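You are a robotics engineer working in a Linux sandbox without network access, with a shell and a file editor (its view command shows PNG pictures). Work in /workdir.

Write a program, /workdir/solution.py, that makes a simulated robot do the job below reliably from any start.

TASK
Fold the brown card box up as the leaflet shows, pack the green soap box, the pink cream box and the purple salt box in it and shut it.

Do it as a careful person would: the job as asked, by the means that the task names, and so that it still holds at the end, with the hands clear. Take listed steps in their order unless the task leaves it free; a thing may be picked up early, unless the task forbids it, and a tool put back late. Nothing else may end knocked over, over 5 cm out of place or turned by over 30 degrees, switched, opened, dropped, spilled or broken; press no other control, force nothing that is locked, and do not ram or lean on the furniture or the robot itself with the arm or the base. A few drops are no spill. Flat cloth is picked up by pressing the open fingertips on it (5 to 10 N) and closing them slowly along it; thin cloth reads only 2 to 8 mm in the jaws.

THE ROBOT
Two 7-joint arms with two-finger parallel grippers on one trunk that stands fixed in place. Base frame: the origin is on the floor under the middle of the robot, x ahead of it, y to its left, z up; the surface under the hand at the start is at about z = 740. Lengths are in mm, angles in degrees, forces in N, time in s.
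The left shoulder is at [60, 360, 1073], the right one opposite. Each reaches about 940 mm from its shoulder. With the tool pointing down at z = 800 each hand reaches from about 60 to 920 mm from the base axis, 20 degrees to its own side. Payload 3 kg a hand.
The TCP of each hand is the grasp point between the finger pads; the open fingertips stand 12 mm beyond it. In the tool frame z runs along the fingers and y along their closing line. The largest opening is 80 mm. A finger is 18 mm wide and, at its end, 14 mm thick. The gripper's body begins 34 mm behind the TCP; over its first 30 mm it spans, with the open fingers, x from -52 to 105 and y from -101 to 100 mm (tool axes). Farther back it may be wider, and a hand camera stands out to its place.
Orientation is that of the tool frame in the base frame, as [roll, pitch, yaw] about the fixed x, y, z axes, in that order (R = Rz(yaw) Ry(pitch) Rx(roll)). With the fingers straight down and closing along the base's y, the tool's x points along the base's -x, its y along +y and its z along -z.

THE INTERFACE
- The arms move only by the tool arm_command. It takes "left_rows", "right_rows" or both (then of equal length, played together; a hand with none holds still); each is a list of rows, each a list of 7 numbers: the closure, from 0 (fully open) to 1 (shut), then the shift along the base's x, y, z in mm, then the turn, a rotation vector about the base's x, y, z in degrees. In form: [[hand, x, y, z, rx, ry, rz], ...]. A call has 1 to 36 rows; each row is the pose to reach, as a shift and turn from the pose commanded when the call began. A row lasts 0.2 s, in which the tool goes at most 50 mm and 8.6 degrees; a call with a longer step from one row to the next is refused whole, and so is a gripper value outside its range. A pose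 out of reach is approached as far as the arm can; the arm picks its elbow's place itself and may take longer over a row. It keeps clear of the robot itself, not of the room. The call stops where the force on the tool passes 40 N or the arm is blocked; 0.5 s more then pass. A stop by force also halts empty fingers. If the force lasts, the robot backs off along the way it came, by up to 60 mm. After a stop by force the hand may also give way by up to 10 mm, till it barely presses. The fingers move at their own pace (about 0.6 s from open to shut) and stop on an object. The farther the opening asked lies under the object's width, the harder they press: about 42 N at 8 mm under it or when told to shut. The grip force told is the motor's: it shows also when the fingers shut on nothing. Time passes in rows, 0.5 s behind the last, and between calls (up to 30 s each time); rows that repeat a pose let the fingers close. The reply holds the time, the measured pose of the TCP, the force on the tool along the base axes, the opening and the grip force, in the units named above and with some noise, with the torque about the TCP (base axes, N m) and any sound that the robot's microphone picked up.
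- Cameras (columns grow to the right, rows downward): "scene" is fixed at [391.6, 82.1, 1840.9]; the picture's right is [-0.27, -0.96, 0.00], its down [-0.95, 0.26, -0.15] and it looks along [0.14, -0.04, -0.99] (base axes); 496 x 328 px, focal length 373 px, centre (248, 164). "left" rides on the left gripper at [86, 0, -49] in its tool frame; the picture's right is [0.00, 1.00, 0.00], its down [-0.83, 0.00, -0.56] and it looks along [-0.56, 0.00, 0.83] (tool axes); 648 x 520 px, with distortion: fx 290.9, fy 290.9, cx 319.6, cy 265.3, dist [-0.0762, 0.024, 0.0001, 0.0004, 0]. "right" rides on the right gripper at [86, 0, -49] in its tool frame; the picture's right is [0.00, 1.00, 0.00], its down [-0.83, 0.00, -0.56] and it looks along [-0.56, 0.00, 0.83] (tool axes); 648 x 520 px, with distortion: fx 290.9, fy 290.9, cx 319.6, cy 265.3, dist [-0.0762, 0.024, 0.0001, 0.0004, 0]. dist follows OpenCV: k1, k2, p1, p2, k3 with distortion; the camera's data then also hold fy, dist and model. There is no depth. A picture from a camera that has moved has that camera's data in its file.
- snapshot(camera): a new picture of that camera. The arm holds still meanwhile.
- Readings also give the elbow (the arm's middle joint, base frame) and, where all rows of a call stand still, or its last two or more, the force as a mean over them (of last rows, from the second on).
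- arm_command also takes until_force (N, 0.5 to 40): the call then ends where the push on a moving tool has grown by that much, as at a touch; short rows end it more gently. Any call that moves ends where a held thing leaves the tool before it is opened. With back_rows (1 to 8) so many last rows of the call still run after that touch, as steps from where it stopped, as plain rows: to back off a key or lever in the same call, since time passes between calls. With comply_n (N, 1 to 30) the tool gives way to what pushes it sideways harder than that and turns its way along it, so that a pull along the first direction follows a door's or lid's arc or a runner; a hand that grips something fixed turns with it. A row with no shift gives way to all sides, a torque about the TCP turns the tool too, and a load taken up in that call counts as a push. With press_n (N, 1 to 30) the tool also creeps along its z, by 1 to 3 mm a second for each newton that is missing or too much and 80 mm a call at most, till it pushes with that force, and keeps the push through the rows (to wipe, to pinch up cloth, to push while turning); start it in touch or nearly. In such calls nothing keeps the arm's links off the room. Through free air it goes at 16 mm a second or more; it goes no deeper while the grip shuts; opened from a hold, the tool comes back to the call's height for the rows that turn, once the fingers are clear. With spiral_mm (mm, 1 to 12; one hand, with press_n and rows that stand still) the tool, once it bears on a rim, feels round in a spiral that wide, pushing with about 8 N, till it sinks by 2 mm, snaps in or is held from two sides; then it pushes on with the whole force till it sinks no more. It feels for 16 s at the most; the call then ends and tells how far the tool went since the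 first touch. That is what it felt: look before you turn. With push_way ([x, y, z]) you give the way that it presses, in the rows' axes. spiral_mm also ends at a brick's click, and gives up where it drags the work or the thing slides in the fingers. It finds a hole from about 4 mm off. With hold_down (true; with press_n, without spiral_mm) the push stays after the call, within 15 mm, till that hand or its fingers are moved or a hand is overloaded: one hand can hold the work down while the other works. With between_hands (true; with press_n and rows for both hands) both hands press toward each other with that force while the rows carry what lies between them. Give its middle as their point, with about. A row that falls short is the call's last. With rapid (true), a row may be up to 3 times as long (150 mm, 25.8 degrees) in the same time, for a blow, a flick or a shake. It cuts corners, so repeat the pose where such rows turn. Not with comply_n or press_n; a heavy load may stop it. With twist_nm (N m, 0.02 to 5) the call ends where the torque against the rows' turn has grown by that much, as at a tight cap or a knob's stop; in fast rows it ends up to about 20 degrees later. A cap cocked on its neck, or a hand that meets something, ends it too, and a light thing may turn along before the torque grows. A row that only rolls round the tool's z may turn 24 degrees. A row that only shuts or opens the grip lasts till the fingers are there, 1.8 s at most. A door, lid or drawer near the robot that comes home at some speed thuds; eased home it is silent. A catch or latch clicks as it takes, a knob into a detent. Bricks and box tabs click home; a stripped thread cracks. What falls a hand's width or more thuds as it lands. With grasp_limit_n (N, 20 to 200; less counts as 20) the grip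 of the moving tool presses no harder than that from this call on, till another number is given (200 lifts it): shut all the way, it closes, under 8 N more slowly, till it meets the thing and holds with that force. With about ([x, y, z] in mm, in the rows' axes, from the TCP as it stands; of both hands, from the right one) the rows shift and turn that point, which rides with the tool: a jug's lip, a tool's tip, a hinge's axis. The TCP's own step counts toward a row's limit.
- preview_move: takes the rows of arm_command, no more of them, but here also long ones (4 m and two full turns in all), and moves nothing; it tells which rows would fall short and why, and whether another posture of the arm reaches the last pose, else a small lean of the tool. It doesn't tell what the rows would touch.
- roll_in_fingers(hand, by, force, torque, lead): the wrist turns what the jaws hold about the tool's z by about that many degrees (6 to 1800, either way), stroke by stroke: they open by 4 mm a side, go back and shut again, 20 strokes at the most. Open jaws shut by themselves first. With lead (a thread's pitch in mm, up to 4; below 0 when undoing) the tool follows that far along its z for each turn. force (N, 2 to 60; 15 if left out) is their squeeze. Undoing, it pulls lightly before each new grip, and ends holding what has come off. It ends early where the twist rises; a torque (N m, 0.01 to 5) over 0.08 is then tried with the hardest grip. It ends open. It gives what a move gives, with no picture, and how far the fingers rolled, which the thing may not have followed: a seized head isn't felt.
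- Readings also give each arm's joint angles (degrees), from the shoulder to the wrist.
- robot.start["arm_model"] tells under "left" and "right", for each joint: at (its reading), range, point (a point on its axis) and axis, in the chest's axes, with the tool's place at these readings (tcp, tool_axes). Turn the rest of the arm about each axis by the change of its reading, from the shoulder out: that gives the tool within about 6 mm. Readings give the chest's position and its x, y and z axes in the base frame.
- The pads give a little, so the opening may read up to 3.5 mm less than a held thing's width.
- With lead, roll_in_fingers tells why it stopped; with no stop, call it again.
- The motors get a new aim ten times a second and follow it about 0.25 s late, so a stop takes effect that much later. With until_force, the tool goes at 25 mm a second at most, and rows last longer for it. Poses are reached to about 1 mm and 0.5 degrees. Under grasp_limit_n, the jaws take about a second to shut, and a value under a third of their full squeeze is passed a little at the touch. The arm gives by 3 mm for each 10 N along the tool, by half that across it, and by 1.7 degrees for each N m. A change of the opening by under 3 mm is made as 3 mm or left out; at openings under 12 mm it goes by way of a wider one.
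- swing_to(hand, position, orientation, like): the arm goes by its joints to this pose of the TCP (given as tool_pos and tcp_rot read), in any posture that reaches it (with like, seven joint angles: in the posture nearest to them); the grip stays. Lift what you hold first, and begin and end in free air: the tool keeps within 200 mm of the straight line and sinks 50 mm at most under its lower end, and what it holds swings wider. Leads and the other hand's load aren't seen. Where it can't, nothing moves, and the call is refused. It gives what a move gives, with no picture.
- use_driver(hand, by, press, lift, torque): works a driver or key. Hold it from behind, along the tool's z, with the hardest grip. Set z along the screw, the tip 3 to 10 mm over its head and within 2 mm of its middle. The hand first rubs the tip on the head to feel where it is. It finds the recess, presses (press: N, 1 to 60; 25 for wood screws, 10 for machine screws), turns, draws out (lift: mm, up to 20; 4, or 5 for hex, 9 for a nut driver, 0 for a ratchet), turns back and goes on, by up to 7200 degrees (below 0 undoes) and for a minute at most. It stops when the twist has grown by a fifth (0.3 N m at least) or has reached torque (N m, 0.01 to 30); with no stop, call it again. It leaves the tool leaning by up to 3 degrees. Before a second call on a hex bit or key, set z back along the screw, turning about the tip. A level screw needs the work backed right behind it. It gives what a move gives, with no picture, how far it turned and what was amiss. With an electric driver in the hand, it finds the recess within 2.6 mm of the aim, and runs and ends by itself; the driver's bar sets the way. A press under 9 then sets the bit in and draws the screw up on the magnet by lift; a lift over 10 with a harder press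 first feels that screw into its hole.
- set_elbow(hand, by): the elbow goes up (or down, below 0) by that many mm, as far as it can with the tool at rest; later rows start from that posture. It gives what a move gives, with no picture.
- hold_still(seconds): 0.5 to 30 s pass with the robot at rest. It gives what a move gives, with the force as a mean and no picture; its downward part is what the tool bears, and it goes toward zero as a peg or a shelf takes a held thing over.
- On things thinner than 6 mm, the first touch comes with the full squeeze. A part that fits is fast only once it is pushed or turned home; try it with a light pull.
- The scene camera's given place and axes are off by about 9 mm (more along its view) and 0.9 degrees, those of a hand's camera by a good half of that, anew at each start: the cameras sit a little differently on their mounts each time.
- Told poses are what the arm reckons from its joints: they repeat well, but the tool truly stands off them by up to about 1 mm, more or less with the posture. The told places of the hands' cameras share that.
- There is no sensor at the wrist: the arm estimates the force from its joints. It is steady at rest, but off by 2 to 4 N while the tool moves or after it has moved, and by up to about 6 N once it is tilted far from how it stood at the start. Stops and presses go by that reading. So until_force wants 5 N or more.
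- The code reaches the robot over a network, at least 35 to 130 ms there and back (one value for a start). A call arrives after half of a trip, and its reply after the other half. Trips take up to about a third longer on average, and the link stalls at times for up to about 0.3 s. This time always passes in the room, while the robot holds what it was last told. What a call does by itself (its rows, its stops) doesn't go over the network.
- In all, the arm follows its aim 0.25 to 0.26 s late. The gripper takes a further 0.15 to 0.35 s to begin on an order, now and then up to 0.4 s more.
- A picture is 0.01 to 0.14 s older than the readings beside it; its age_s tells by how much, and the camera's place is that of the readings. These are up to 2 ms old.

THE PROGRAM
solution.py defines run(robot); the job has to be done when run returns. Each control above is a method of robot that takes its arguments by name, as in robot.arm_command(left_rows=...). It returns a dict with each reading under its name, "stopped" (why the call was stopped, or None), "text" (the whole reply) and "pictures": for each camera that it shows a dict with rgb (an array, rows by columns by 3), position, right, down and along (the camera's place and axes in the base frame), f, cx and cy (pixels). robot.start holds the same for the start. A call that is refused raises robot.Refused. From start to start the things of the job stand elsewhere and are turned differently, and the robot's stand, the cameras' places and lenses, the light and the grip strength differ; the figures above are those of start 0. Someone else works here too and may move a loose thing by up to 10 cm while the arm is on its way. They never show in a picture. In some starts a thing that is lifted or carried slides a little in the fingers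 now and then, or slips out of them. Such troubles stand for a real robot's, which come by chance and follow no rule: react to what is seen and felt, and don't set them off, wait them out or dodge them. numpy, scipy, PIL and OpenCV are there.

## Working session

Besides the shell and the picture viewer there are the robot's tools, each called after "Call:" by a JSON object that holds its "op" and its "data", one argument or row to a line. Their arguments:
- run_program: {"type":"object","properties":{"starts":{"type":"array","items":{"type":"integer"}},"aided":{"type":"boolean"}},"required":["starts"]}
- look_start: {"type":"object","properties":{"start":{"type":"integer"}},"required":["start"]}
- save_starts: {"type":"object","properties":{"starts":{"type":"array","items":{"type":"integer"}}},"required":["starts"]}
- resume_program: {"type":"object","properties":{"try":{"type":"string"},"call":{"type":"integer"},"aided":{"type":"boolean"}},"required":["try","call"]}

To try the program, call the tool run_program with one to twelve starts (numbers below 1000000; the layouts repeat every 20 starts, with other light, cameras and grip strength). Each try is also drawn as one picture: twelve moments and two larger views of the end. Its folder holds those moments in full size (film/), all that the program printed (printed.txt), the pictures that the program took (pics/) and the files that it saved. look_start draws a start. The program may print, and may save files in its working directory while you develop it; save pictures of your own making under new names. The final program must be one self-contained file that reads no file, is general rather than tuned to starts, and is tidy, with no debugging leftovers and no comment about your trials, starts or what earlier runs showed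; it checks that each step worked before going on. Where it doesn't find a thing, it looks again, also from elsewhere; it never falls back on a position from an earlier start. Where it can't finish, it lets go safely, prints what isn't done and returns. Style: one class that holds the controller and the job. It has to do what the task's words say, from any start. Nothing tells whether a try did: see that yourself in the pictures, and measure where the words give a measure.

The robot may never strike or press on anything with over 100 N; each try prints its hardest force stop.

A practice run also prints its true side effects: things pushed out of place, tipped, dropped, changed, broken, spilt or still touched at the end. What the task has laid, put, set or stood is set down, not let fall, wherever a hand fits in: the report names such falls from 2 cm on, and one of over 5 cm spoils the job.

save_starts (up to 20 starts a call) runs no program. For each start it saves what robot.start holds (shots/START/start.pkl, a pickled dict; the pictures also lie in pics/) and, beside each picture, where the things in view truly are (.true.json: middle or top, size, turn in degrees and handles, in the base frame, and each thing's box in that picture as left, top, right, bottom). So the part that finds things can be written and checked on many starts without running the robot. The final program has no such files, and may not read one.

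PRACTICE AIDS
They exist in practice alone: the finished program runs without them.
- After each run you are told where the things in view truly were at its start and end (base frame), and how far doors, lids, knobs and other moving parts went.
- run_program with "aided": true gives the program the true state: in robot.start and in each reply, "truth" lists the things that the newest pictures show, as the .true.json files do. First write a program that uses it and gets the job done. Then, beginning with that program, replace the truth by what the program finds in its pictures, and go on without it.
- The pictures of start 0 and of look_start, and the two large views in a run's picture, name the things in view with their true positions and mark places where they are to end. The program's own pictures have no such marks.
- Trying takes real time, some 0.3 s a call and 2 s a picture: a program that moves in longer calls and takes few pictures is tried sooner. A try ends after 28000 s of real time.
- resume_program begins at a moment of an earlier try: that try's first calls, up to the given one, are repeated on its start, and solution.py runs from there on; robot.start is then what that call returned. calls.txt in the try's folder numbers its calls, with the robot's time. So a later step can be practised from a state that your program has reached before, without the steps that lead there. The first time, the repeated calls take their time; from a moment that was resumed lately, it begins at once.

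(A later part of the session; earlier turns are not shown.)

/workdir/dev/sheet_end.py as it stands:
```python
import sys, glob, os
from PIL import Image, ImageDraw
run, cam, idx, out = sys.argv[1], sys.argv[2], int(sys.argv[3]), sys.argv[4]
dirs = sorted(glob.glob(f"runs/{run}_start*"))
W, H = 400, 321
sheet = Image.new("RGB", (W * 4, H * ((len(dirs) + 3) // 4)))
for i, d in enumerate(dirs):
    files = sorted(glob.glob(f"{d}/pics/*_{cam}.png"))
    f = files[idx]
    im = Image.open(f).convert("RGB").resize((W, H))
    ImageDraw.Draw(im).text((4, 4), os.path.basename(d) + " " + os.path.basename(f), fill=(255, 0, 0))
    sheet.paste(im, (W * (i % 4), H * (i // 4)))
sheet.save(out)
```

View /tmp/end_right2.png

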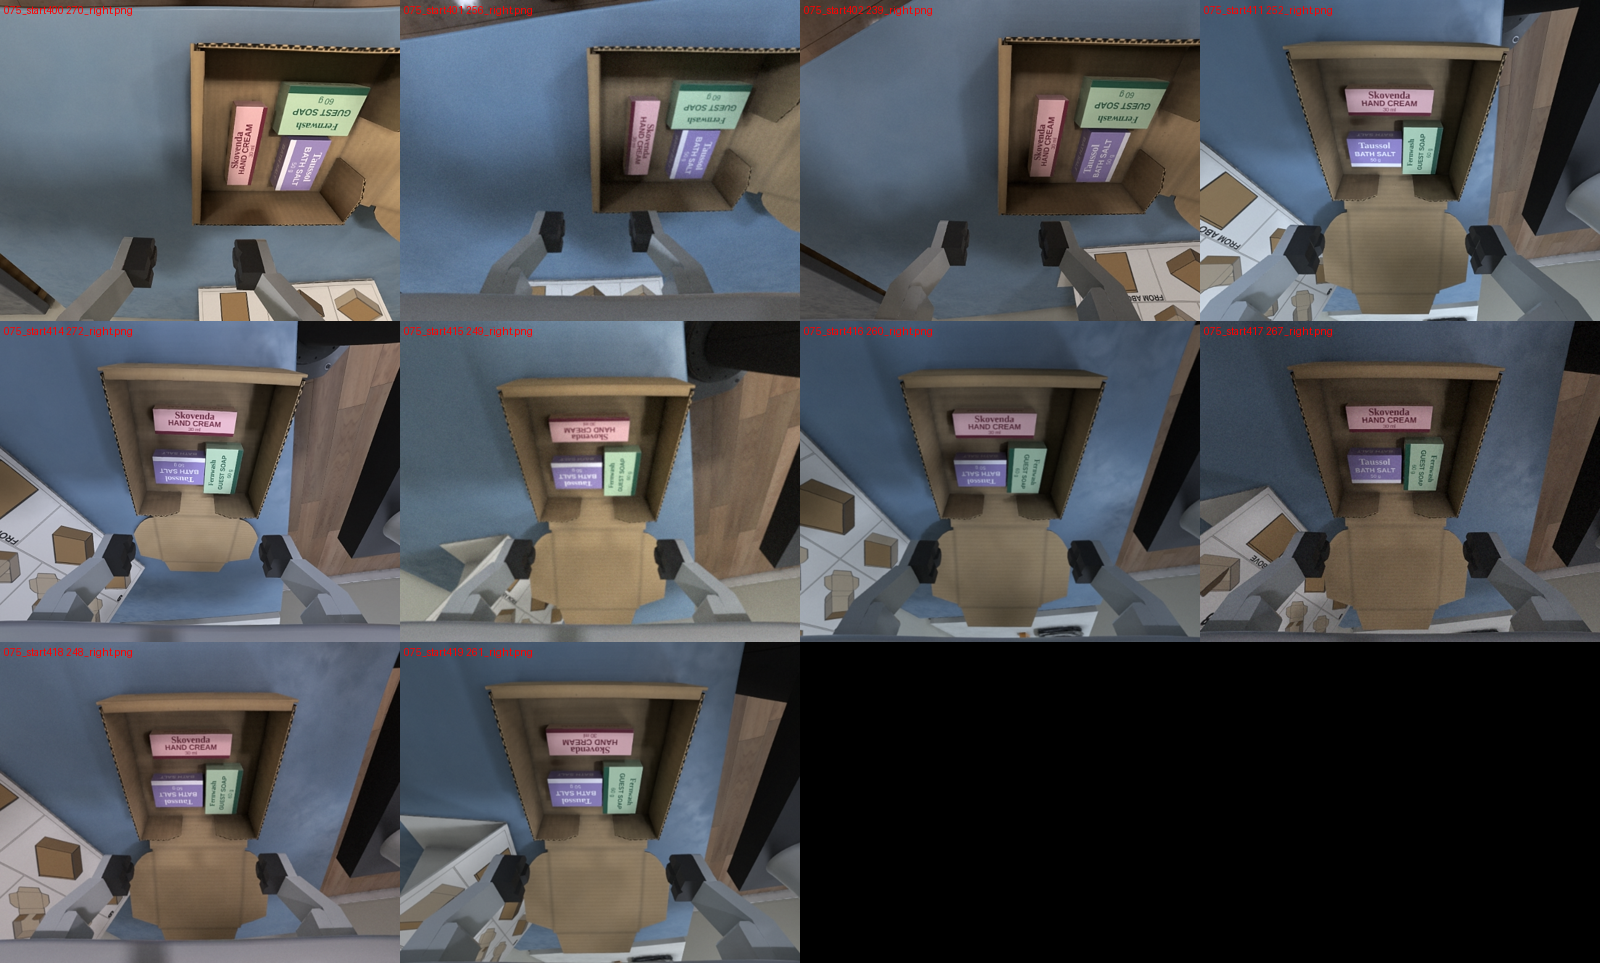

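Call:
{"op": "run_program", "data": {
  "starts": [403,404,405,406,407,408,409,410,412,413]
}}

```text
start 403: the program ran to its end; ended at 554 s after 340 calls; force stops 0; side effects: none; picture: runs/076_start403/film.png
truly, at the start (base frame, mm): brown card box middle [651.0, 56.0, 741.0], turned 19.0 degrees; green soap box middle [451.0, -80.0, 751.0], turned 140.0 degrees; brown card box inside top [651.0, 58.0, 743.0], turned 19.0 degrees; pink cream box middle [504.0, -362.0, 751.0], turned -73.0 degrees; purple salt box middle [689.0, -346.0, 751.0], turned -32.0 degrees; brown card box left back ear middle [504.0, 130.0, 741.0], turned to 0.0 degrees (shut 90.0, open 0.0); brown card box left side middle [542.0, 19.0, 741.0], turned to 0.0 degrees (shut 90.0, open 0.0); brown card box back wall middle [612.0, 170.0, 741.0], turned to -0.0 degrees (shut 90.0, open 0.0); brown card box left front ear middle [580.0, -92.0, 741.0], turned to -0.0 degrees (shut 90.0, open 0.0); brown card box left lid wing middle [475.0, 249.0, 741.0], turned to 0.0 degrees (shut 90.0, open 0.0); brown card box lid middle [575.0, 280.0, 741.0], turned to 0.0 degrees (shut 90.0, open 0.0); brown card box front wall middle [690.0, -58.0, 741.0], turned to -0.0 degrees (shut 90.0, open 0.0); brown card box wall top middle [701.0, -89.0, 741.0], turned to -0.0 degrees (shut 90.0, open 0.0); brown card box inner wall middle [711.0, -119.0, 741.0], turned to -0.0 degrees (shut 90.0, open 0.0); brown card box right back ear middle [723.0, 205.0, 741.0], turned to 0.0 degrees (shut 90.0, open 0.0); brown card box right side middle [761.0, 93.0, 741.0], turned to -0.0 degrees (shut 90.0, open 0.0)
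truly, at the end (base frame, mm): brown card box middle [552.0, -149.0, 741.0], turned 1.0 degrees; brown card box wall top middle [554.0, -237.0, 800.0], turned to 84.9 degrees (shut 90.0, open 0.0); brown card box front wall middle [554.0, -241.0, 771.0], turned to 89.5 degrees (shut 90.0, open 0.0); brown card box inner wall middle [554.0, -233.0, 771.0], turned to 94.3 degrees (shut 90.0, open 0.0); brown card box lid flap middle [553.0, -229.0, 770.0], turned to 86.0 degrees (shut 90.0, open 0.0); brown card box left side middle [465.0, -151.0, 771.0], turned to 89.6 degrees (shut 90.0, open 0.0); brown card box left lid wing middle [473.0, -146.0, 774.0], turned to 98.0 degrees (shut 90.0, open 0.0); brown card box lid middle [552.0, -142.0, 797.0], turned to 93.8 degrees (shut 90.0, open 0.0)
truly, parts that move: brown card box left back ear turns from 90 (shut) to 0 (open) degrees: 0 at the start, -61.3 to 159.5 on the way, 89.5 at the end; brown card box left side turns from 90 (shut) to 0 (open) degrees: 0 at the start, 0 to 155.8 on the way, 89.6 at the end; brown card box back wall turns from 90 (shut) to 0 (open) degrees: -0 at the start, -0.1 to 90.2 on the way, 88 at the end; brown card box left front ear turns from 90 (shut) to 0 (open) degrees: -0 at the start, -61.3 to 151.1 on the way, 89.6 at the end; brown card box left lid wing turns from 90 (shut) to 0 (open) degrees: 0 at the start, 0 to 165.6 on the way, 98 at the end; brown card box lid turns from 90 (shut) to 0 (open) degrees: 0 at the start, -2.6 to 93.8 on the way, 93.8 at the end; brown card box front wall turns from 90 (shut) to 0 (open) degrees: -0 at the start, -0 to 90.5 on the way, 89.5 at the end; brown card box wall top turns from 90 (shut) to 0 (open) degrees: -0 at the start, -0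 to 94 on the way, 84.9 at the end
purple salt box: a move was cut short (stopped in row 4 (right hand): the held thing left the tool; the commanded pose is now the measured one)
The box is folded, packed and shut.

start 404: the program ran to its end; ended at 571 s after 354 calls; force stops 0; side effects: none; picture: runs/076_start404/film.png
truly, at the start (base frame, mm): brown card box middle [514.0, 197.0, 741.0], turned -2.0 degrees; green soap box middle [382.0, -138.0, 751.0], turned -79.0 degrees; brown card box inside top [515.0, 198.0, 743.0], turned -2.0 degrees; pink cream box middle [592.0, -130.0, 751.0], turned 94.0 degrees; purple salt box middle [754.0, -129.0, 751.0], turned 71.0 degrees; brown card box back wall middle [520.0, 317.0, 741.0], turned to -0.0 degrees (shut 90.0, open 0.0); brown card box left side middle [399.0, 202.0, 741.0], turned to 0.0 degrees (shut 90.0, open 0.0); brown card box left back ear middle [404.0, 319.0, 741.0], turned to 0.0 degrees (shut 90.0, open 0.0); brown card box right side middle [630.0, 192.0, 741.0], turned to -0.0 degrees (shut 90.0, open 0.0); brown card box right back ear middle [635.0, 309.0, 741.0], turned to 0.0 degrees (shut 90.0, open 0.0); brown card box front wall middle [509.0, 76.0, 741.0], turned to -0.0 degrees (shut 90.0, open 0.0); brown card box lid middle [524.0, 433.0, 741.0], turned to 0.0 degrees (shut 90.0, open 0.0); brown card box left front ear middle [394.0, 84.0, 741.0], turned to -0.0 degrees (shut 90.0, open 0.0); brown card box left lid wing middle [420.0, 441.0, 741.0], turned to 0.0 degrees (shut 90.0, open 0.0); brown card box wall top middle [508.0, 44.0, 741.0], turned to -0.0 degrees (shut 90.0, open 0.0); brown card box right front ear middle [625.0, 74.0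, 741.0], turned to -0.0 degrees (shut 90.0, open 0.0)
truly, at the end (base frame, mm): brown card box wall top middle [560.0, -235.0, 800.0], turned to 85.7 degrees (shut 90.0, open 0.0); brown card box front wall middle [560.0, -239.0, 771.0], turned to 89.5 degrees (shut 90.0, open 0.0); brown card box inner wall middle [559.0, -231.0, 771.0], turned to 93.6 degrees (shut 90.0, open 0.0); brown card box left side middle [472.0, -148.0, 771.0], turned to 89.9 degrees (shut 90.0, open 0.0); brown card box left lid wing middle [480.0, -143.0, 774.0], turned to 98.5 degrees (shut 90.0, open 0.0); brown card box lid middle [559.0, -140.0, 796.0], turned to 94.1 degrees (shut 90.0, open 0.0); small drawer middle [452.0, -850.0, 759.0], turned -90.0 degrees
truly, parts that move: brown card box back wall turns from 90 (shut) to 0 (open) degrees: -0 at the start, -0.2 to 88 on the way, 88 at the end; brown card box left side turns from 90 (shut) to 0 (open) degrees: 0 at the start, 0 to 157 on the way, 89.9 at the end; brown card box left back ear turns from 90 (shut) to 0 (open) degrees: 0 at the start, -65.1 to 158 on the way, 89.5 at the end; brown card box right side turns from 90 (shut) to 0 (open) degrees: -0 at the start, -0 to 157.6 on the way, 90.2 at the end; brown card box right back ear turns from 90 (shut) to 0 (open) degrees: 0 at the start, -65.4 to 159.5 on the way, 89.5 at the end; brown card box front wall turns from 90 (shut) to 0 (open) degrees: -0 at the start, -0 to 90.6 on the way, 89.5 at the end; brown card box lid turns from 90 (shut) to 0 (open) degrees: 0 at the start, -2.5 to 94.1 on the way, 94.1 at the end; brown card box left front ear turns from 90 (shut) to 0 (open) degrees: -0 at the start, -65.2 to 151.5 on the way, 89.6 at the end
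The box is folded, packed and shut.

start 405: the program ran to its end; ended at 583 s after 369 calls; force stops 0; side effects: none; picture: runs/076_start405/film.png
truly, at the start (base frame, mm): brown card box middle [593.0, -9.0, 741.0], turned -20.0 degrees; green soap box middle [531.0, -321.0, 751.0], turned -174.0 degrees; brown card box inside top [594.0, -7.0, 743.0], turned -20.0 degrees; pink cream box middle [676.0, -299.0, 751.0], turned 20.0 degrees; purple salt box middle [436.0, -312.0, 751.0], turned -125.0 degrees; brown card box left side middle [485.0, 32.0, 741.0], turned to 0.0 degrees (shut 90.0, open 0.0); brown card box left front ear middle [444.0, -79.0, 741.0], turned to -0.0 degrees (shut 90.0, open 0.0); brown card box inner wall middle [529.0, -182.0, 741.0], turned to -0.0 degrees (shut 90.0, open 0.0); brown card box left back ear middle [526.0, 142.0, 741.0], turned to 0.0 degrees (shut 90.0, open 0.0); brown card box wall top middle [540.0, -152.0, 741.0], turned to -0.0 degrees (shut 90.0, open 0.0); brown card box front wall middle [551.0, -122.0, 741.0], turned to -0.0 degrees (shut 90.0, open 0.0); brown card box back wall middle [635.0, 105.0, 741.0], turned to -0.0 degrees (shut 90.0, open 0.0); brown card box right front ear middle [660.0, -159.0, 741.0], turned to -0.0 degrees (shut 90.0, open 0.0); brown card box left lid wing middle [578.0, 253.0, 741.0], turned to 0.0 degrees (shut 90.0, open 0.0); brown card box right side middle [702.0, -49.0, 741.0], turned to -0.0 degrees (shut 90.0, open 0.0); brown card box lid middle [675.0, 213.0, 741.0], turned to 0.0 degrees (shut 90.0, open 0.0)
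truly, at the end (base frame, mm): brown card box middle [552.0, -148.0, 741.0], turned 3.0 degrees; brown card box wall top middle [557.0, -237.0, 800.0], turned to 85.3 degrees (shut 90.0, open 0.0); brown card box front wall middle [557.0, -240.0, 771.0], turned to 89.5 degrees (shut 90.0, open 0.0); brown card box inner wall middle [556.0, -233.0, 771.0], turned to 94.0 degrees (shut 90.0, open 0.0); brown card box left side middle [465.0, -153.0, 771.0], turned to 89.5 degrees (shut 90.0, open 0.0); brown card box left lid wing middle [473.0, -148.0, 774.0], turned to 98.5 degrees (shut 90.0, open 0.0); brown card box lid middle [552.0, -141.0, 797.0], turned to 93.6 degrees (shut 90.0, open 0.0)
truly, parts that move: brown card box left side turns from 90 (shut) to 0 (open) degrees: 0 at the start, 0 to 157.2 on the way, 89.5 at the end; brown card box left front ear turns from 90 (shut) to 0 (open) degrees: -0 at the start, -65.6 to 150.1 on the way, 89.6 at the end; brown card box inner wall turns from 90 (shut) to 0 (open) degrees: -0 at the start, -1.2 to 111.1 on the way, 94 at the end; brown card box left back ear turns from 90 (shut) to 0 (open) degrees: 0 at the start, -65.6 to 158.2 on the way, 89.5 at the end; brown card box wall top turns from 90 (shut) to 0 (open) degrees: -0 at the start, -0 to 94.8 on the way, 85.3 at the end; brown card box front wall turns from 90 (shut) to 0 (open) degrees: -0 at the start, -0 to 90.6 on the way, 89.5 at the end; brown card box back wall turns from 90 (shut) to 0 (open) degrees: -0 at the start, -0.1 to 88.7 on the way, 87.9 at the end; brown card box right front ear turns from 90 (shut) to 0 (open) degrees: -0 at the start, -67.2 to 149.9 on the way, 89.6 at the end
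Trouble trying to fold the far wing: the crease stands at only 2 degrees.
The box is folded, packed and shut.

start 406: the program ran to its end; ended at 564 s after 345 calls; force stops 1, the hardest at 40 N; side effects: none; picture: runs/076_start406/film.png
truly, at the start (base frame, mm): brown card box middle [516.0, 198.0, 741.0], turned 16.0 degrees; green soap box middle [432.0, -163.0, 751.0], turned -105.0 degrees; brown card box inside top [516.0, 199.0, 743.0], turned 16.0 degrees; pink cream box middle [581.0, -196.0, 751.0], turned 94.0 degrees; purple salt box middle [582.0, -52.0, 751.0], turned 177.0 degrees; brown card box back wall middle [482.0, 314.0, 741.0], turned to -0.0 degrees (shut 90.0, open 0.0); brown card box right side middle [627.0, 230.0, 741.0], turned to -0.0 degrees (shut 90.0, open 0.0); brown card box right back ear middle [594.0, 343.0, 741.0], turned to 0.0 degrees (shut 90.0, open 0.0); brown card box left side middle [405.0, 165.0, 741.0], turned to 0.0 degrees (shut 90.0, open 0.0); brown card box left back ear middle [372.0, 278.0, 741.0], turned to 0.0 degrees (shut 90.0, open 0.0); brown card box inner wall middle [568.0, 20.0, 741.0], turned to -0.0 degrees (shut 90.0, open 0.0); brown card box front wall middle [550.0, 82.0, 741.0], turned to -0.0 degrees (shut 90.0, open 0.0); brown card box lid middle [450.0, 424.0, 741.0], turned to 0.0 degrees (shut 90.0, open 0.0); brown card box wall top middle [559.0, 50.0, 741.0], turned to -0.0 degrees (shut 90.0, open 0.0); brown card box right front ear middle [660.0, 117.0, 741.0], turned to -0.0 degrees (shut 90.0, open 0.0); brown card box left front ear middle [438.0, 52.0, 741.0], turned to -0.0 degrees (shut 90.0, open 0.0)
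truly, at the end (base frame, mm): brown card box middle [554.0, -144.0, 741.0], turned 1.0 degrees; brown card box wall top middle [557.0, -232.0, 800.0], turned to 87.0 degrees (shut 90.0, open 0.0); brown card box front wall middle [557.0, -236.0, 771.0], turned to 89.5 degrees (shut 90.0, open 0.0); brown card box inner wall middle [557.0, -229.0, 771.0], turned to 92.3 degrees (shut 90.0, open 0.0); brown card box left side middle [468.0, -146.0, 771.0], turned to 89.9 degrees (shut 90.0, open 0.0); brown card box left lid wing middle [476.0, -142.0, 774.0], turned to 98.8 degrees (shut 90.0, open 0.0); brown card box lid middle [554.0, -137.0, 797.0], turned to 93.9 degrees (shut 90.0, open 0.0)
truly, parts that move: brown card box back wall turns from 90 (shut) to 0 (open) degrees: -0 at the start, -0.3 to 88.3 on the way, 88 at the end; brown card box right side turns from 90 (shut) to 0 (open) degrees: -0 at the start, -0 to 157.7 on the way, 90 at the end; brown card box right back ear turns from 90 (shut) to 0 (open) degrees: 0 at the start, -65.9 to 158.6 on the way, 89.5 at the end; brown card box left side turns from 90 (shut) to 0 (open) degrees: 0 at the start, 0 to 157.9 on the way, 89.9 at the end; brown card box left back ear turns from 90 (shut) to 0 (open) degrees: 0 at the start, -68 to 158.1 on the way, 89.5 at the end; brown card box inner wall turns from 90 (shut) to 0 (open) degrees: -0 at the start, -1.1 to 108.8 on the way, 92.3 at the end; brown card box front wall turns from 90 (shut) to 0 (open) degrees: -0 at the start, -0 to 90.5 on the way, 89.5 at the end; brown card box lid turns from 90 (shut) to 0 (open) degrees: 0 at the start, -2.6 to 93.9 on the way, 93.9 at the end
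Trouble trying to raise the first side: a move was cut short (stopped in row 10 (left hand): the force on the tool passed its limit at 40 N (the readings are from after the stop); the commanded pose is now the measured one).
The box is folded, packed and shut.

start 407: the program ran to its end; ended at 536 s after 332 calls; force stops 0; side effects: none; picture: runs/076_start407/film.png
truly, at the start (base frame, mm): brown card box middle [609.0, 166.0, 741.0], turned -9.0 degrees; green soap box middle [518.0, -100.0, 751.0], turned 36.0 degrees; brown card box inside top [610.0, 167.0, 743.0], turned -9.0 degrees; pink cream box middle [660.0, -251.0, 751.0], turned 20.0 degrees; purple salt box middle [695.0, -88.0, 751.0], turned 54.0 degrees; brown card box left side middle [495.0, 184.0, 741.0], turned to 0.0 degrees (shut 90.0, open 0.0); brown card box left front ear middle [476.0, 68.0, 741.0], turned to -0.0 degrees (shut 90.0, open 0.0); brown card box front wall middle [590.0, 47.0, 741.0], turned to -0.0 degrees (shut 90.0, open 0.0); brown card box left back ear middle [514.0, 300.0, 741.0], turned to 0.0 degrees (shut 90.0, open 0.0); brown card box wall top middle [585.0, 15.0, 741.0], turned to -0.0 degrees (shut 90.0, open 0.0); brown card box back wall middle [629.0, 285.0, 741.0], turned to -0.0 degrees (shut 90.0, open 0.0); brown card box inner wall middle [579.0, -17.0, 741.0], turned to -0.0 degrees (shut 90.0, open 0.0); brown card box right side middle [723.0, 147.0, 741.0], turned to -0.0 degrees (shut 90.0, open 0.0); brown card box right front ear middle [704.0, 31.0, 741.0], turned to -0.0 degrees (shut 90.0, open 0.0); brown card box right back ear middle [742.0, 263.0, 741.0], turned to 0.0 degrees (shut 90.0, open 0.0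); brown card box left lid wing middle [545.0, 419.0, 741.0], turned to 0.0 degrees (shut 90.0, open 0.0)
truly, at the end (base frame, mm): brown card box wall top middle [552.0, -235.0, 800.0], turned to 85.2 degrees (shut 90.0, open 0.0); brown card box front wall middle [552.0, -238.0, 771.0], turned to 89.5 degrees (shut 90.0, open 0.0); brown card box inner wall middle [552.0, -231.0, 771.0], turned to 94.0 degrees (shut 90.0, open 0.0); brown card box left side middle [464.0, -148.0, 771.0], turned to 89.6 degrees (shut 90.0, open 0.0); brown card box left lid wing middle [471.0, -144.0, 774.0], turned to 97.8 degrees (shut 90.0, open 0.0); brown card box lid middle [550.0, -139.0, 797.0], turned to 93.9 degrees (shut 90.0, open 0.0); brown card box right lid wing middle [629.0, -140.0, 774.0], turned to 98.6 degrees (shut 90.0, open 0.0)
truly, parts that move: brown card box left side turns from 90 (shut) to 0 (open) degrees: 0 at the start, 0 to 156.9 on the way, 89.6 at the end; brown card box left front ear turns from 90 (shut) to 0 (open) degrees: -0 at the start, -64.7 to 150.7 on the way, 89.6 at the end; brown card box front wall turns from 90 (shut) to 0 (open) degrees: -0 at the start, -0 to 90.5 on the way, 89.5 at the end; brown card box left back ear turns from 90 (shut) to 0 (open) degrees: 0 at the start, -64.6 to 159.8 on the way, 89.5 at the end; brown card box wall top turns from 90 (shut) to 0 (open) degrees: -0 at the start, -0 to 96 on the way, 85.2 at the end; brown card box back wall turns from 90 (shut) to 0 (open) degrees: -0 at the start, -0.3 to 88.5 on the way, 88 at the end; brown card box inner wall turns from 90 (shut) to 0 (open) degrees: -0 at the start, -1.1 to 109.4 on the way, 94 at the end; brown card box right side turns from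 90 (shut) to 0 (open) degrees: -0 at the start, -0 to 157.6 on the way, 89.9 at the end
The box is folded, packed and shut.

start 408: the program ran to its end; ended at 601 s after 359 calls; force stops 0; side effects: none; picture: runs/076_start408/film.png
truly, at the start (base frame, mm): brown card box middle [519.0, 142.0, 741.0], turned 1.0 degrees; green soap box middle [564.0, -214.0, 751.0], turned -152.0 degrees; brown card box inside top [519.0, 144.0, 743.0], turned 1.0 degrees; pink cream box middle [545.0, -302.0, 751.0], turned -11.0 degrees; purple salt box middle [765.0, -258.0, 751.0], turned -108.0 degrees; brown card box right side middle [635.0, 144.0, 741.0], turned to -0.0 degrees (shut 90.0, open 0.0); brown card box right front ear middle [636.0, 27.0, 741.0], turned to -0.0 degrees (shut 90.0, open 0.0); brown card box front wall middle [521.0, 22.0, 741.0], turned to -0.0 degrees (shut 90.0, open 0.0); brown card box right back ear middle [632.0, 262.0, 741.0], turned to 0.0 degrees (shut 90.0, open 0.0); brown card box wall top middle [521.0, -11.0, 741.0], turned to -0.0 degrees (shut 90.0, open 0.0); brown card box back wall middle [517.0, 263.0, 741.0], turned to -0.0 degrees (shut 90.0, open 0.0); brown card box inner wall middle [522.0, -43.0, 741.0], turned to -0.0 degrees (shut 90.0, open 0.0); brown card box left side middle [403.0, 140.0, 741.0], turned to -0.0 degrees (shut 90.0, open 0.0); brown card box left front ear middle [405.0, 23.0, 741.0], turned to -0.0 degrees (shut 90.0, open 0.0); brown card box left back ear middle [401.0, 258.0, 741.0], turned to 0.0 degrees (shut 90.0, open 0.0); leaflet middle [909.0, 150.0, 873.0], turned -106.0 degrees
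truly, at the end (base frame, mm): brown card box wall top middle [552.0, -234.0, 800.0], turned to 85.6 degrees (shut 90.0, open 0.0); brown card box front wall middle [552.0, -237.0, 771.0], turned to 89.5 degrees (shut 90.0, open 0.0); brown card box inner wall middle [552.0, -230.0, 771.0], turned to 93.7 degrees (shut 90.0, open 0.0); brown card box left side middle [463.0, -149.0, 771.0], turned to 89.6 degrees (shut 90.0, open 0.0); brown card box left lid wing middle [471.0, -144.0, 774.0], turned to 99.8 degrees (shut 90.0, open 0.0); brown card box lid middle [549.0, -139.0, 797.0], turned to 93.9 degrees (shut 90.0, open 0.0)
truly, parts that move: brown card box right side turns from 90 (shut) to 0 (open) degrees: -0 at the start, -0 to 157.3 on the way, 89.6 at the end; brown card box right front ear turns from 90 (shut) to 0 (open) degrees: -0 at the start, -66 to 151.1 on the way, 89.6 at the end; brown card box front wall turns from 90 (shut) to 0 (open) degrees: -0 at the start, -0 to 90.5 on the way, 89.5 at the end; brown card box right back ear turns from 90 (shut) to 0 (open) degrees: 0 at the start, -64.9 to 160.8 on the way, 89.6 at the end; brown card box wall top turns from 90 (shut) to 0 (open) degrees: -0 at the start, -0 to 90.5 on the way, 85.6 at the end; brown card box back wall turns from 90 (shut) to 0 (open) degrees: -0 at the start, -0.4 to 88.3 on the way, 88 at the end; brown card box inner wall turns from 90 (shut) to 0 (open) degrees: -0 at the start, -1.6 to 105.8 on the way, 93.7 at the end; brown card box left side turns from 90 (shut) to 0 (open) degrees: -0 at the start, -0 to 156.9 on the way, 89.6 at the end
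pink cream box: a move was cut short (stopped in row 4 (right hand): the held thing left the tool; the commanded pose is now the measured one)
The box is folded, packed and shut.

start 409: the program ran to its end; ended at 562 s after 340 calls; force stops 0; side effects: none; picture: runs/076_start409/film.png
truly, at the start (base frame, mm): brown card box middle [466.0, 206.0, 741.0], turned -44.0 degrees; green soap box middle [428.0, -193.0, 751.0], turned 119.0 degrees; brown card box inside top [467.0, 208.0, 743.0], turned -44.0 degrees; pink cream box middle [571.0, -166.0, 751.0], turned -52.0 degrees; purple salt box middle [581.0, -32.0, 751.0], turned -119.0 degrees; brown card box left side middle [382.0, 286.0, 741.0], turned to 0.0 degrees (shut 90.0, open 0.0); brown card box back wall middle [549.0, 294.0, 741.0], turned to -0.0 degrees (shut 90.0, open 0.0); brown card box left back ear middle [464.0, 371.0, 741.0], turned to 0.0 degrees (shut 90.0, open 0.0); brown card box front wall middle [383.0, 119.0, 741.0], turned to -0.0 degrees (shut 90.0, open 0.0); brown card box right side middle [550.0, 127.0, 741.0], turned to -0.0 degrees (shut 90.0, open 0.0); brown card box left front ear middle [301.0, 201.0, 741.0], turned to -0.0 degrees (shut 90.0, open 0.0); brown card box right back ear middle [631.0, 212.0, 741.0], turned to 0.0 degrees (shut 90.0, open 0.0); brown card box wall top middle [360.0, 96.0, 741.0], turned to -0.0 degrees (shut 90.0, open 0.0); brown card box right front ear middle [469.0, 42.0, 741.0], turned to -0.0 degrees (shut 90.0, open 0.0); brown card box inner wall middle [338.0, 72.0, 741.0], turned to -0.0 degrees (shut 90.0, open 0.0); brown card box lid middle [629.0, 377.0, 741.0], turned to 0.0 degrees (shut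 90.0, open 0.0)
truly, at the end (base frame, mm): brown card box wall top middle [553.0, -236.0, 800.0], turned to 80.7 degrees (shut 90.0, open 0.0); brown card box front wall middle [553.0, -239.0, 771.0], turned to 89.6 degrees (shut 90.0, open 0.0); brown card box inner wall middle [553.0, -232.0, 772.0], turned to 98.5 degrees (shut 90.0, open 0.0); brown card box left side middle [463.0, -150.0, 771.0], turned to 89.7 degrees (shut 90.0, open 0.0); brown card box left lid wing middle [471.0, -146.0, 774.0], turned to 98.5 degrees (shut 90.0, open 0.0); brown card box lid middle [549.0, -140.0, 797.0], turned to 93.7 degrees (shut 90.0, open 0.0)
truly, parts that move: brown card box left side turns from 90 (shut) to 0 (open) degrees: 0 at the start, 0 to 156.9 on the way, 89.7 at the end; brown card box back wall turns from 90 (shut) to 0 (open) degrees: -0 at the start, -0.5 to 90.1 on the way, 87.9 at the end; brown card box left back ear turns from 90 (shut) to 0 (open) degrees: 0 at the start, -64.8 to 157.2 on the way, 89.5 at the end; brown card box front wall turns from 90 (shut) to 0 (open) degrees: -0 at the start, -0 to 90.5 on the way, 89.6 at the end; brown card box right side turns from 90 (shut) to 0 (open) degrees: -0 at the start, -0 to 158 on the way, 89.9 at the end; brown card box left front ear turns from 90 (shut) to 0 (open) degrees: -0 at the start, -64.9 to 151.5 on the way, 89.6 at the end; brown card box right back ear turns from 90 (shut) to 0 (open) degrees: 0 at the start, -67.3 to 161 on the way, 89.5 at the end; brown card box wall top turns from 90 (shut) to 0 (open) degrees: -0 at the start, -0 to 96.2 on the way, 80.7 at the end
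The box is folded, packed and shut.

start 410: the program ran to its end; ended at 569 s after 344 calls; force stops 0; side effects: none; picture: runs/076_start410/film.png
truly, at the start (base frame, mm): brown card box middle [575.0, 57.0, 741.0], turned -34.0 degrees; green soap box middle [417.0, -193.0, 751.0], turned -126.0 degrees; brown card box inside top [576.0, 59.0, 743.0], turned -34.0 degrees; pink cream box middle [735.0, -133.0, 751.0], turned 154.0 degrees; purple salt box middle [644.0, -254.0, 751.0], turned 169.0 degrees; brown card box back wall middle [642.0, 158.0, 741.0], turned to -0.0 degrees (shut 90.0, open 0.0); brown card box left back ear middle [544.0, 219.0, 741.0], turned to 0.0 degrees (shut 90.0, open 0.0); brown card box left side middle [479.0, 121.0, 741.0], turned to -0.0 degrees (shut 90.0, open 0.0); brown card box inner wall middle [473.0, -97.0, 741.0], turned to -0.0 degrees (shut 90.0, open 0.0); brown card box wall top middle [490.0, -70.0, 741.0], turned to -0.0 degrees (shut 90.0, open 0.0); brown card box right front ear middle [606.0, -105.0, 741.0], turned to -0.0 degrees (shut 90.0, open 0.0); brown card box lid middle [706.0, 254.0, 741.0], turned to 0.0 degrees (shut 90.0, open 0.0); brown card box left lid wing middle [621.0, 315.0, 741.0], turned to 0.0 degrees (shut 90.0, open 0.0); brown card box right back ear middle [737.0, 91.0, 741.0], turned to 0.0 degrees (shut 90.0, open 0.0); brown card box front wall middle [508.0, -43.0, 741.0], turned to -0.0 degrees (shut 90.0, open 0.0); brown card box right side middle [671.0, -7.0, 741.0], turned to -0.0 degrees (shut 90.0, open 0.0)
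truly, at the end (base frame, mm): brown card box wall top middle [554.0, -234.0, 800.0], turned to 85.8 degrees (shut 90.0, open 0.0); brown card box front wall middle [554.0, -238.0, 771.0], turned to 89.5 degrees (shut 90.0, open 0.0); brown card box inner wall middle [554.0, -231.0, 771.0], turned to 93.4 degrees (shut 90.0, open 0.0); brown card box left side middle [465.0, -148.0, 771.0], turned to 89.6 degrees (shut 90.0, open 0.0); brown card box left lid wing middle [474.0, -143.0, 773.0], turned to 98.9 degrees (shut 90.0, open 0.0); brown card box lid middle [552.0, -139.0, 796.0], turned to 94.2 degrees (shut 90.0, open 0.0)
truly, parts that move: brown card box back wall turns from 90 (shut) to 0 (open) degrees: -0 at the start, -0.2 to 89 on the way, 88 at the end; brown card box left back ear turns from 90 (shut) to 0 (open) degrees: 0 at the start, -63.8 to 159 on the way, 89.5 at the end; brown card box left side turns from 90 (shut) to 0 (open) degrees: -0 at the start, -0 to 156.6 on the way, 89.6 at the end; brown card box inner wall turns from 90 (shut) to 0 (open) degrees: -0 at the start, -1.5 to 109.6 on the way, 93.4 at the end; brown card box wall top turns from 90 (shut) to 0 (open) degrees: -0 at the start, -0 to 94.8 on the way, 85.8 at the end; brown card box right front ear turns from 90 (shut) to 0 (open) degrees: -0 at the start, -68.7 to 151.2 on the way, 89.6 at the end; brown card box lid turns from 90 (shut) to 0 (open) degrees: 0 at the start, -2.5 to 94.2 on the way, 94.2 at the end; brown card box left lid wing turns from 90 (shut) to 0 (open) degrees: 0 at the start, 0 to 166.8 on the way, 98.9 at the end
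The box is folded, packed and shut.

start 412: the program ran to its end; ended at 498 s after 307 calls; force stops 0; side effects: none; picture: runs/076_start412/film.png
truly, at the start (base frame, mm): brown card box middle [501.0, 162.0, 741.0], turned -10.0 degrees; green soap box middle [637.0, -131.0, 751.0], turned 108.0 degrees; brown card box inside top [501.0, 164.0, 743.0], turned -10.0 degrees; pink cream box middle [499.0, -241.0, 751.0], turned 34.0 degrees; purple salt box middle [432.0, -141.0, 751.0], turned -98.0 degrees; brown card box right back ear middle [635.0, 258.0, 741.0], turned to 0.0 degrees (shut 90.0, open 0.0); brown card box right side middle [615.0, 142.0, 741.0], turned to -0.0 degrees (shut 90.0, open 0.0); brown card box inner wall middle [468.0, -20.0, 741.0], turned to -0.0 degrees (shut 90.0, open 0.0); brown card box right front ear middle [594.0, 26.0, 741.0], turned to -0.0 degrees (shut 90.0, open 0.0); brown card box wall top middle [474.0, 11.0, 741.0], turned to -0.0 degrees (shut 90.0, open 0.0); brown card box back wall middle [522.0, 281.0, 741.0], turned to -0.0 degrees (shut 90.0, open 0.0); brown card box right lid wing middle [646.0, 380.0, 741.0], turned to 0.0 degrees (shut 90.0, open 0.0); brown card box front wall middle [480.0, 43.0, 741.0], turned to -0.0 degrees (shut 90.0, open 0.0); leaflet middle [924.0, 203.0, 873.0], turned -71.0 degrees; brown card box lid middle [542.0, 395.0, 741.0], turned to 0.0 degrees (shut 90.0, open 0.0); brown card box left back ear middle [408.0, 298.0, 741.0], turned to 0.0 degrees (shut 90.0, open 0.0)
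truly, at the end (base frame, mm): brown card box wall top middle [553.0, -235.0, 800.0], turned to 84.6 degrees (shut 90.0, open 0.0); brown card box front wall middle [553.0, -238.0, 771.0], turned to 89.5 degrees (shut 90.0, open 0.0); brown card box inner wall middle [553.0, -231.0, 772.0], turned to 94.7 degrees (shut 90.0, open 0.0); brown card box left side middle [464.0, -149.0, 771.0], turned to 89.7 degrees (shut 90.0, open 0.0); brown card box left lid wing middle [472.0, -145.0, 774.0], turned to 98.8 degrees (shut 90.0, open 0.0); brown card box lid middle [550.0, -139.0, 797.0], turned to 93.9 degrees (shut 90.0, open 0.0)
truly, parts that move: brown card box right back ear turns from 90 (shut) to 0 (open) degrees: 0 at the start, -67.7 to 159.1 on the way, 89.5 at the end; brown card box right side turns from 90 (shut) to 0 (open) degrees: -0 at the start, -0 to 158 on the way, 90.1 at the end; brown card box inner wall turns from 90 (shut) to 0 (open) degrees: -0 at the start, -1.1 to 108.9 on the way, 94.7 at the end; brown card box right front ear turns from 90 (shut) to 0 (open) degrees: -0 at the start, -68.3 to 150.7 on the way, 89.6 at the end; brown card box wall top turns from 90 (shut) to 0 (open) degrees: -0 at the start, -0 to 89 on the way, 84.6 at the end; brown card box back wall turns from 90 (shut) to 0 (open) degrees: -0 at the start, -0.1 to 88.3 on the way, 88 at the end; brown card box right lid wing turns from 90 (shut) to 0 (open) degrees: 0 at the start, 0 to 165.3 on the way, 97.8 at the end; brown card box front wall turns from 90 (shut) to 0 (open) degrees: -0 at the start, -0 to 90.5 on the way, 89.5 at the end
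The box is folded, packed and shut.

start 413: the program ran to its end; ended at 556 s after 333 calls; force stops 0; side effects: none; picture: runs/076_start413/film.png
truly, at the start (base frame, mm): brown card box middle [590.0, 206.0, 741.0], turned -12.0 degrees; green soap box middle [599.0, -218.0, 751.0], turned 44.0 degrees; brown card box inside top [590.0, 208.0, 743.0], turned -12.0 degrees; pink cream box middle [712.0, -271.0, 751.0], turned -9.0 degrees; purple salt box middle [811.0, -100.0, 751.0], turned 46.0 degrees; brown card box left side middle [477.0, 231.0, 741.0], turned to -0.0 degrees (shut 90.0, open 0.0); brown card box left back ear middle [502.0, 346.0, 741.0], turned to 0.0 degrees (shut 90.0, open 0.0); brown card box left front ear middle [453.0, 115.0, 741.0], turned to -0.0 degrees (shut 90.0, open 0.0); brown card box back wall middle [615.0, 325.0, 741.0], turned to -0.0 degrees (shut 90.0, open 0.0); brown card box front wall middle [565.0, 88.0, 741.0], turned to -0.0 degrees (shut 90.0, open 0.0); brown card box wall top middle [558.0, 57.0, 741.0], turned to -0.0 degrees (shut 90.0, open 0.0); brown card box inner wall middle [552.0, 25.0, 741.0], turned to -0.0 degrees (shut 90.0, open 0.0); brown card box right side middle [703.0, 182.0, 741.0], turned to -0.0 degrees (shut 90.0, open 0.0); brown card box left lid wing middle [537.0, 463.0, 741.0], turned to 0.0 degrees (shut 90.0, open 0.0); brown card box right back ear middle [728.0, 297.0, 741.0], turned to 0.0 degrees (shut 90.0, open 0.0); brown card box lid middle [639.0, 438.0, 741.0], turned to 0.0 degrees (shut 90.0, open 0.0)
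truly, at the end (base frame, mm): brown card box middle [549.0, -145.0, 741.0], turned 2.0 degrees; brown card box wall top middle [552.0, -234.0, 800.0], turned to 85.4 degrees (shut 90.0, open 0.0); brown card box front wall middle [552.0, -237.0, 771.0], turned to 89.5 degrees (shut 90.0, open 0.0); brown card box inner wall middle [552.0, -230.0, 771.0], turned to 93.9 degrees (shut 90.0, open 0.0); brown card box left side middle [463.0, -148.0, 771.0], turned to 89.9 degrees (shut 90.0, open 0.0); brown card box left lid wing middle [471.0, -143.0, 774.0], turned to 98.6 degrees (shut 90.0, open 0.0); brown card box lid middle [549.0, -138.0, 796.0], turned to 94.1 degrees (shut 90.0, open 0.0)
truly, parts that move: brown card box left side turns from 90 (shut) to 0 (open) degrees: -0 at the start, -0 to 157.5 on the way, 89.9 at the end; brown card box left back ear turns from 90 (shut) to 0 (open) degrees: 0 at the start, -66.6 to 156.8 on the way, 89.5 at the end; brown card box left front ear turns from 90 (shut) to 0 (open) degrees: -0 at the start, -66.6 to 150.5 on the way, 89.6 at the end; brown card box back wall turns from 90 (shut) to 0 (open) degrees: -0 at the start, -0.2 to 89.5 on the way, 88 at the end; brown card box front wall turns from 90 (shut) to 0 (open) degrees: -0 at the start, -0 to 90.5 on the way, 89.5 at the end; brown card box wall top turns from 90 (shut) to 0 (open) degrees: -0 at the start, -0 to 96.3 on the way, 85.4 at the end; brown card box inner wall turns from 90 (shut) to 0 (open) degrees: -0 at the start, -0.9 to 112 on the way, 93.9 at the end; brown card box right side turns from 90 (shut) to 0 (open) degrees: -0 at the start, -0 to 157.2 on the way, 90.1 at the end
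The box is folded, packed and shut.
```

```bash
cd /workdir && python dev/sheet_end.py 076 left -2 /tmp/end_left.png; python dev/sheet_end.py 076 right -6 /tmp/end_right2.png; for d in runs/076_start*; do echo "$d clicks: $(grep -c -i click $d/calls.txt) thud: $(grep -c -i thud $d/calls.txt)"; done; head -5 runs/076_start409/calls.txt; ls runs/076_start409/pics/*.png | xargs -n1 basename | tr '\n' ' '; grep -n "clicks" solution.py
```

```text
runs/076_start403 clicks: 0 thud: 0
runs/076_start404 clicks: 0 thud: 0
runs/076_start405 clicks: 0 thud: 0
runs/076_start406 clicks: 0 thud: 0
runs/076_start407 clicks: 0 thud: 0
runs/076_start408 clicks: 0 thud: 0
runs/076_start409 clicks: 0 thud: 0
runs/076_start410 clicks: 0 thud: 0
runs/076_start412 clicks: 0 thud: 0
runs/076_start413 clicks: 0 thud: 0
1 2.0 s arm_command
2 2.0 s snapshot
3 2.1 s snapshot
4 5.6 s arm_command
5 5.6 s snapshot
000_left.png 000_right.png 000_scene.png 002_left.png 003_right.png 006_left.png 007_right.png 009_left.png 010_right.png 013_left.png 014_right.png 019_right.png 044_right.png 052_right.png 063_left.png 064_right.png 070_right.png 094_right.png 103_right.png 112_right.png 125_right.png 165_left.png 171_left.png 174_left.png 180_left.png 187_left.png 198_left.png 200_right.png 207_left.png 212_left.png 214_right.png 217_right.png 223_left.png 228_left.png 231_right.png 233_right.png 239_left.png 245_left.png 247_right.png 250_right.png 260_right.png 261_left.png 268_left.png 290_left.png 296_right.png 306_right.png 307_left.png 314_left.png 335_left.png 358_left.png 364_right.png 369_left.png 383_left.png 384_right.png 385_left.png 139:        self.hold, self.bending, self.clicks, self.failures = None, [], 0, 0
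192:            self.clicks += text.partition("heard:")[2].partition("\n")[0].count("click")
915:            if self.clicks < 2:
918:        if self.clicks < 2:
```

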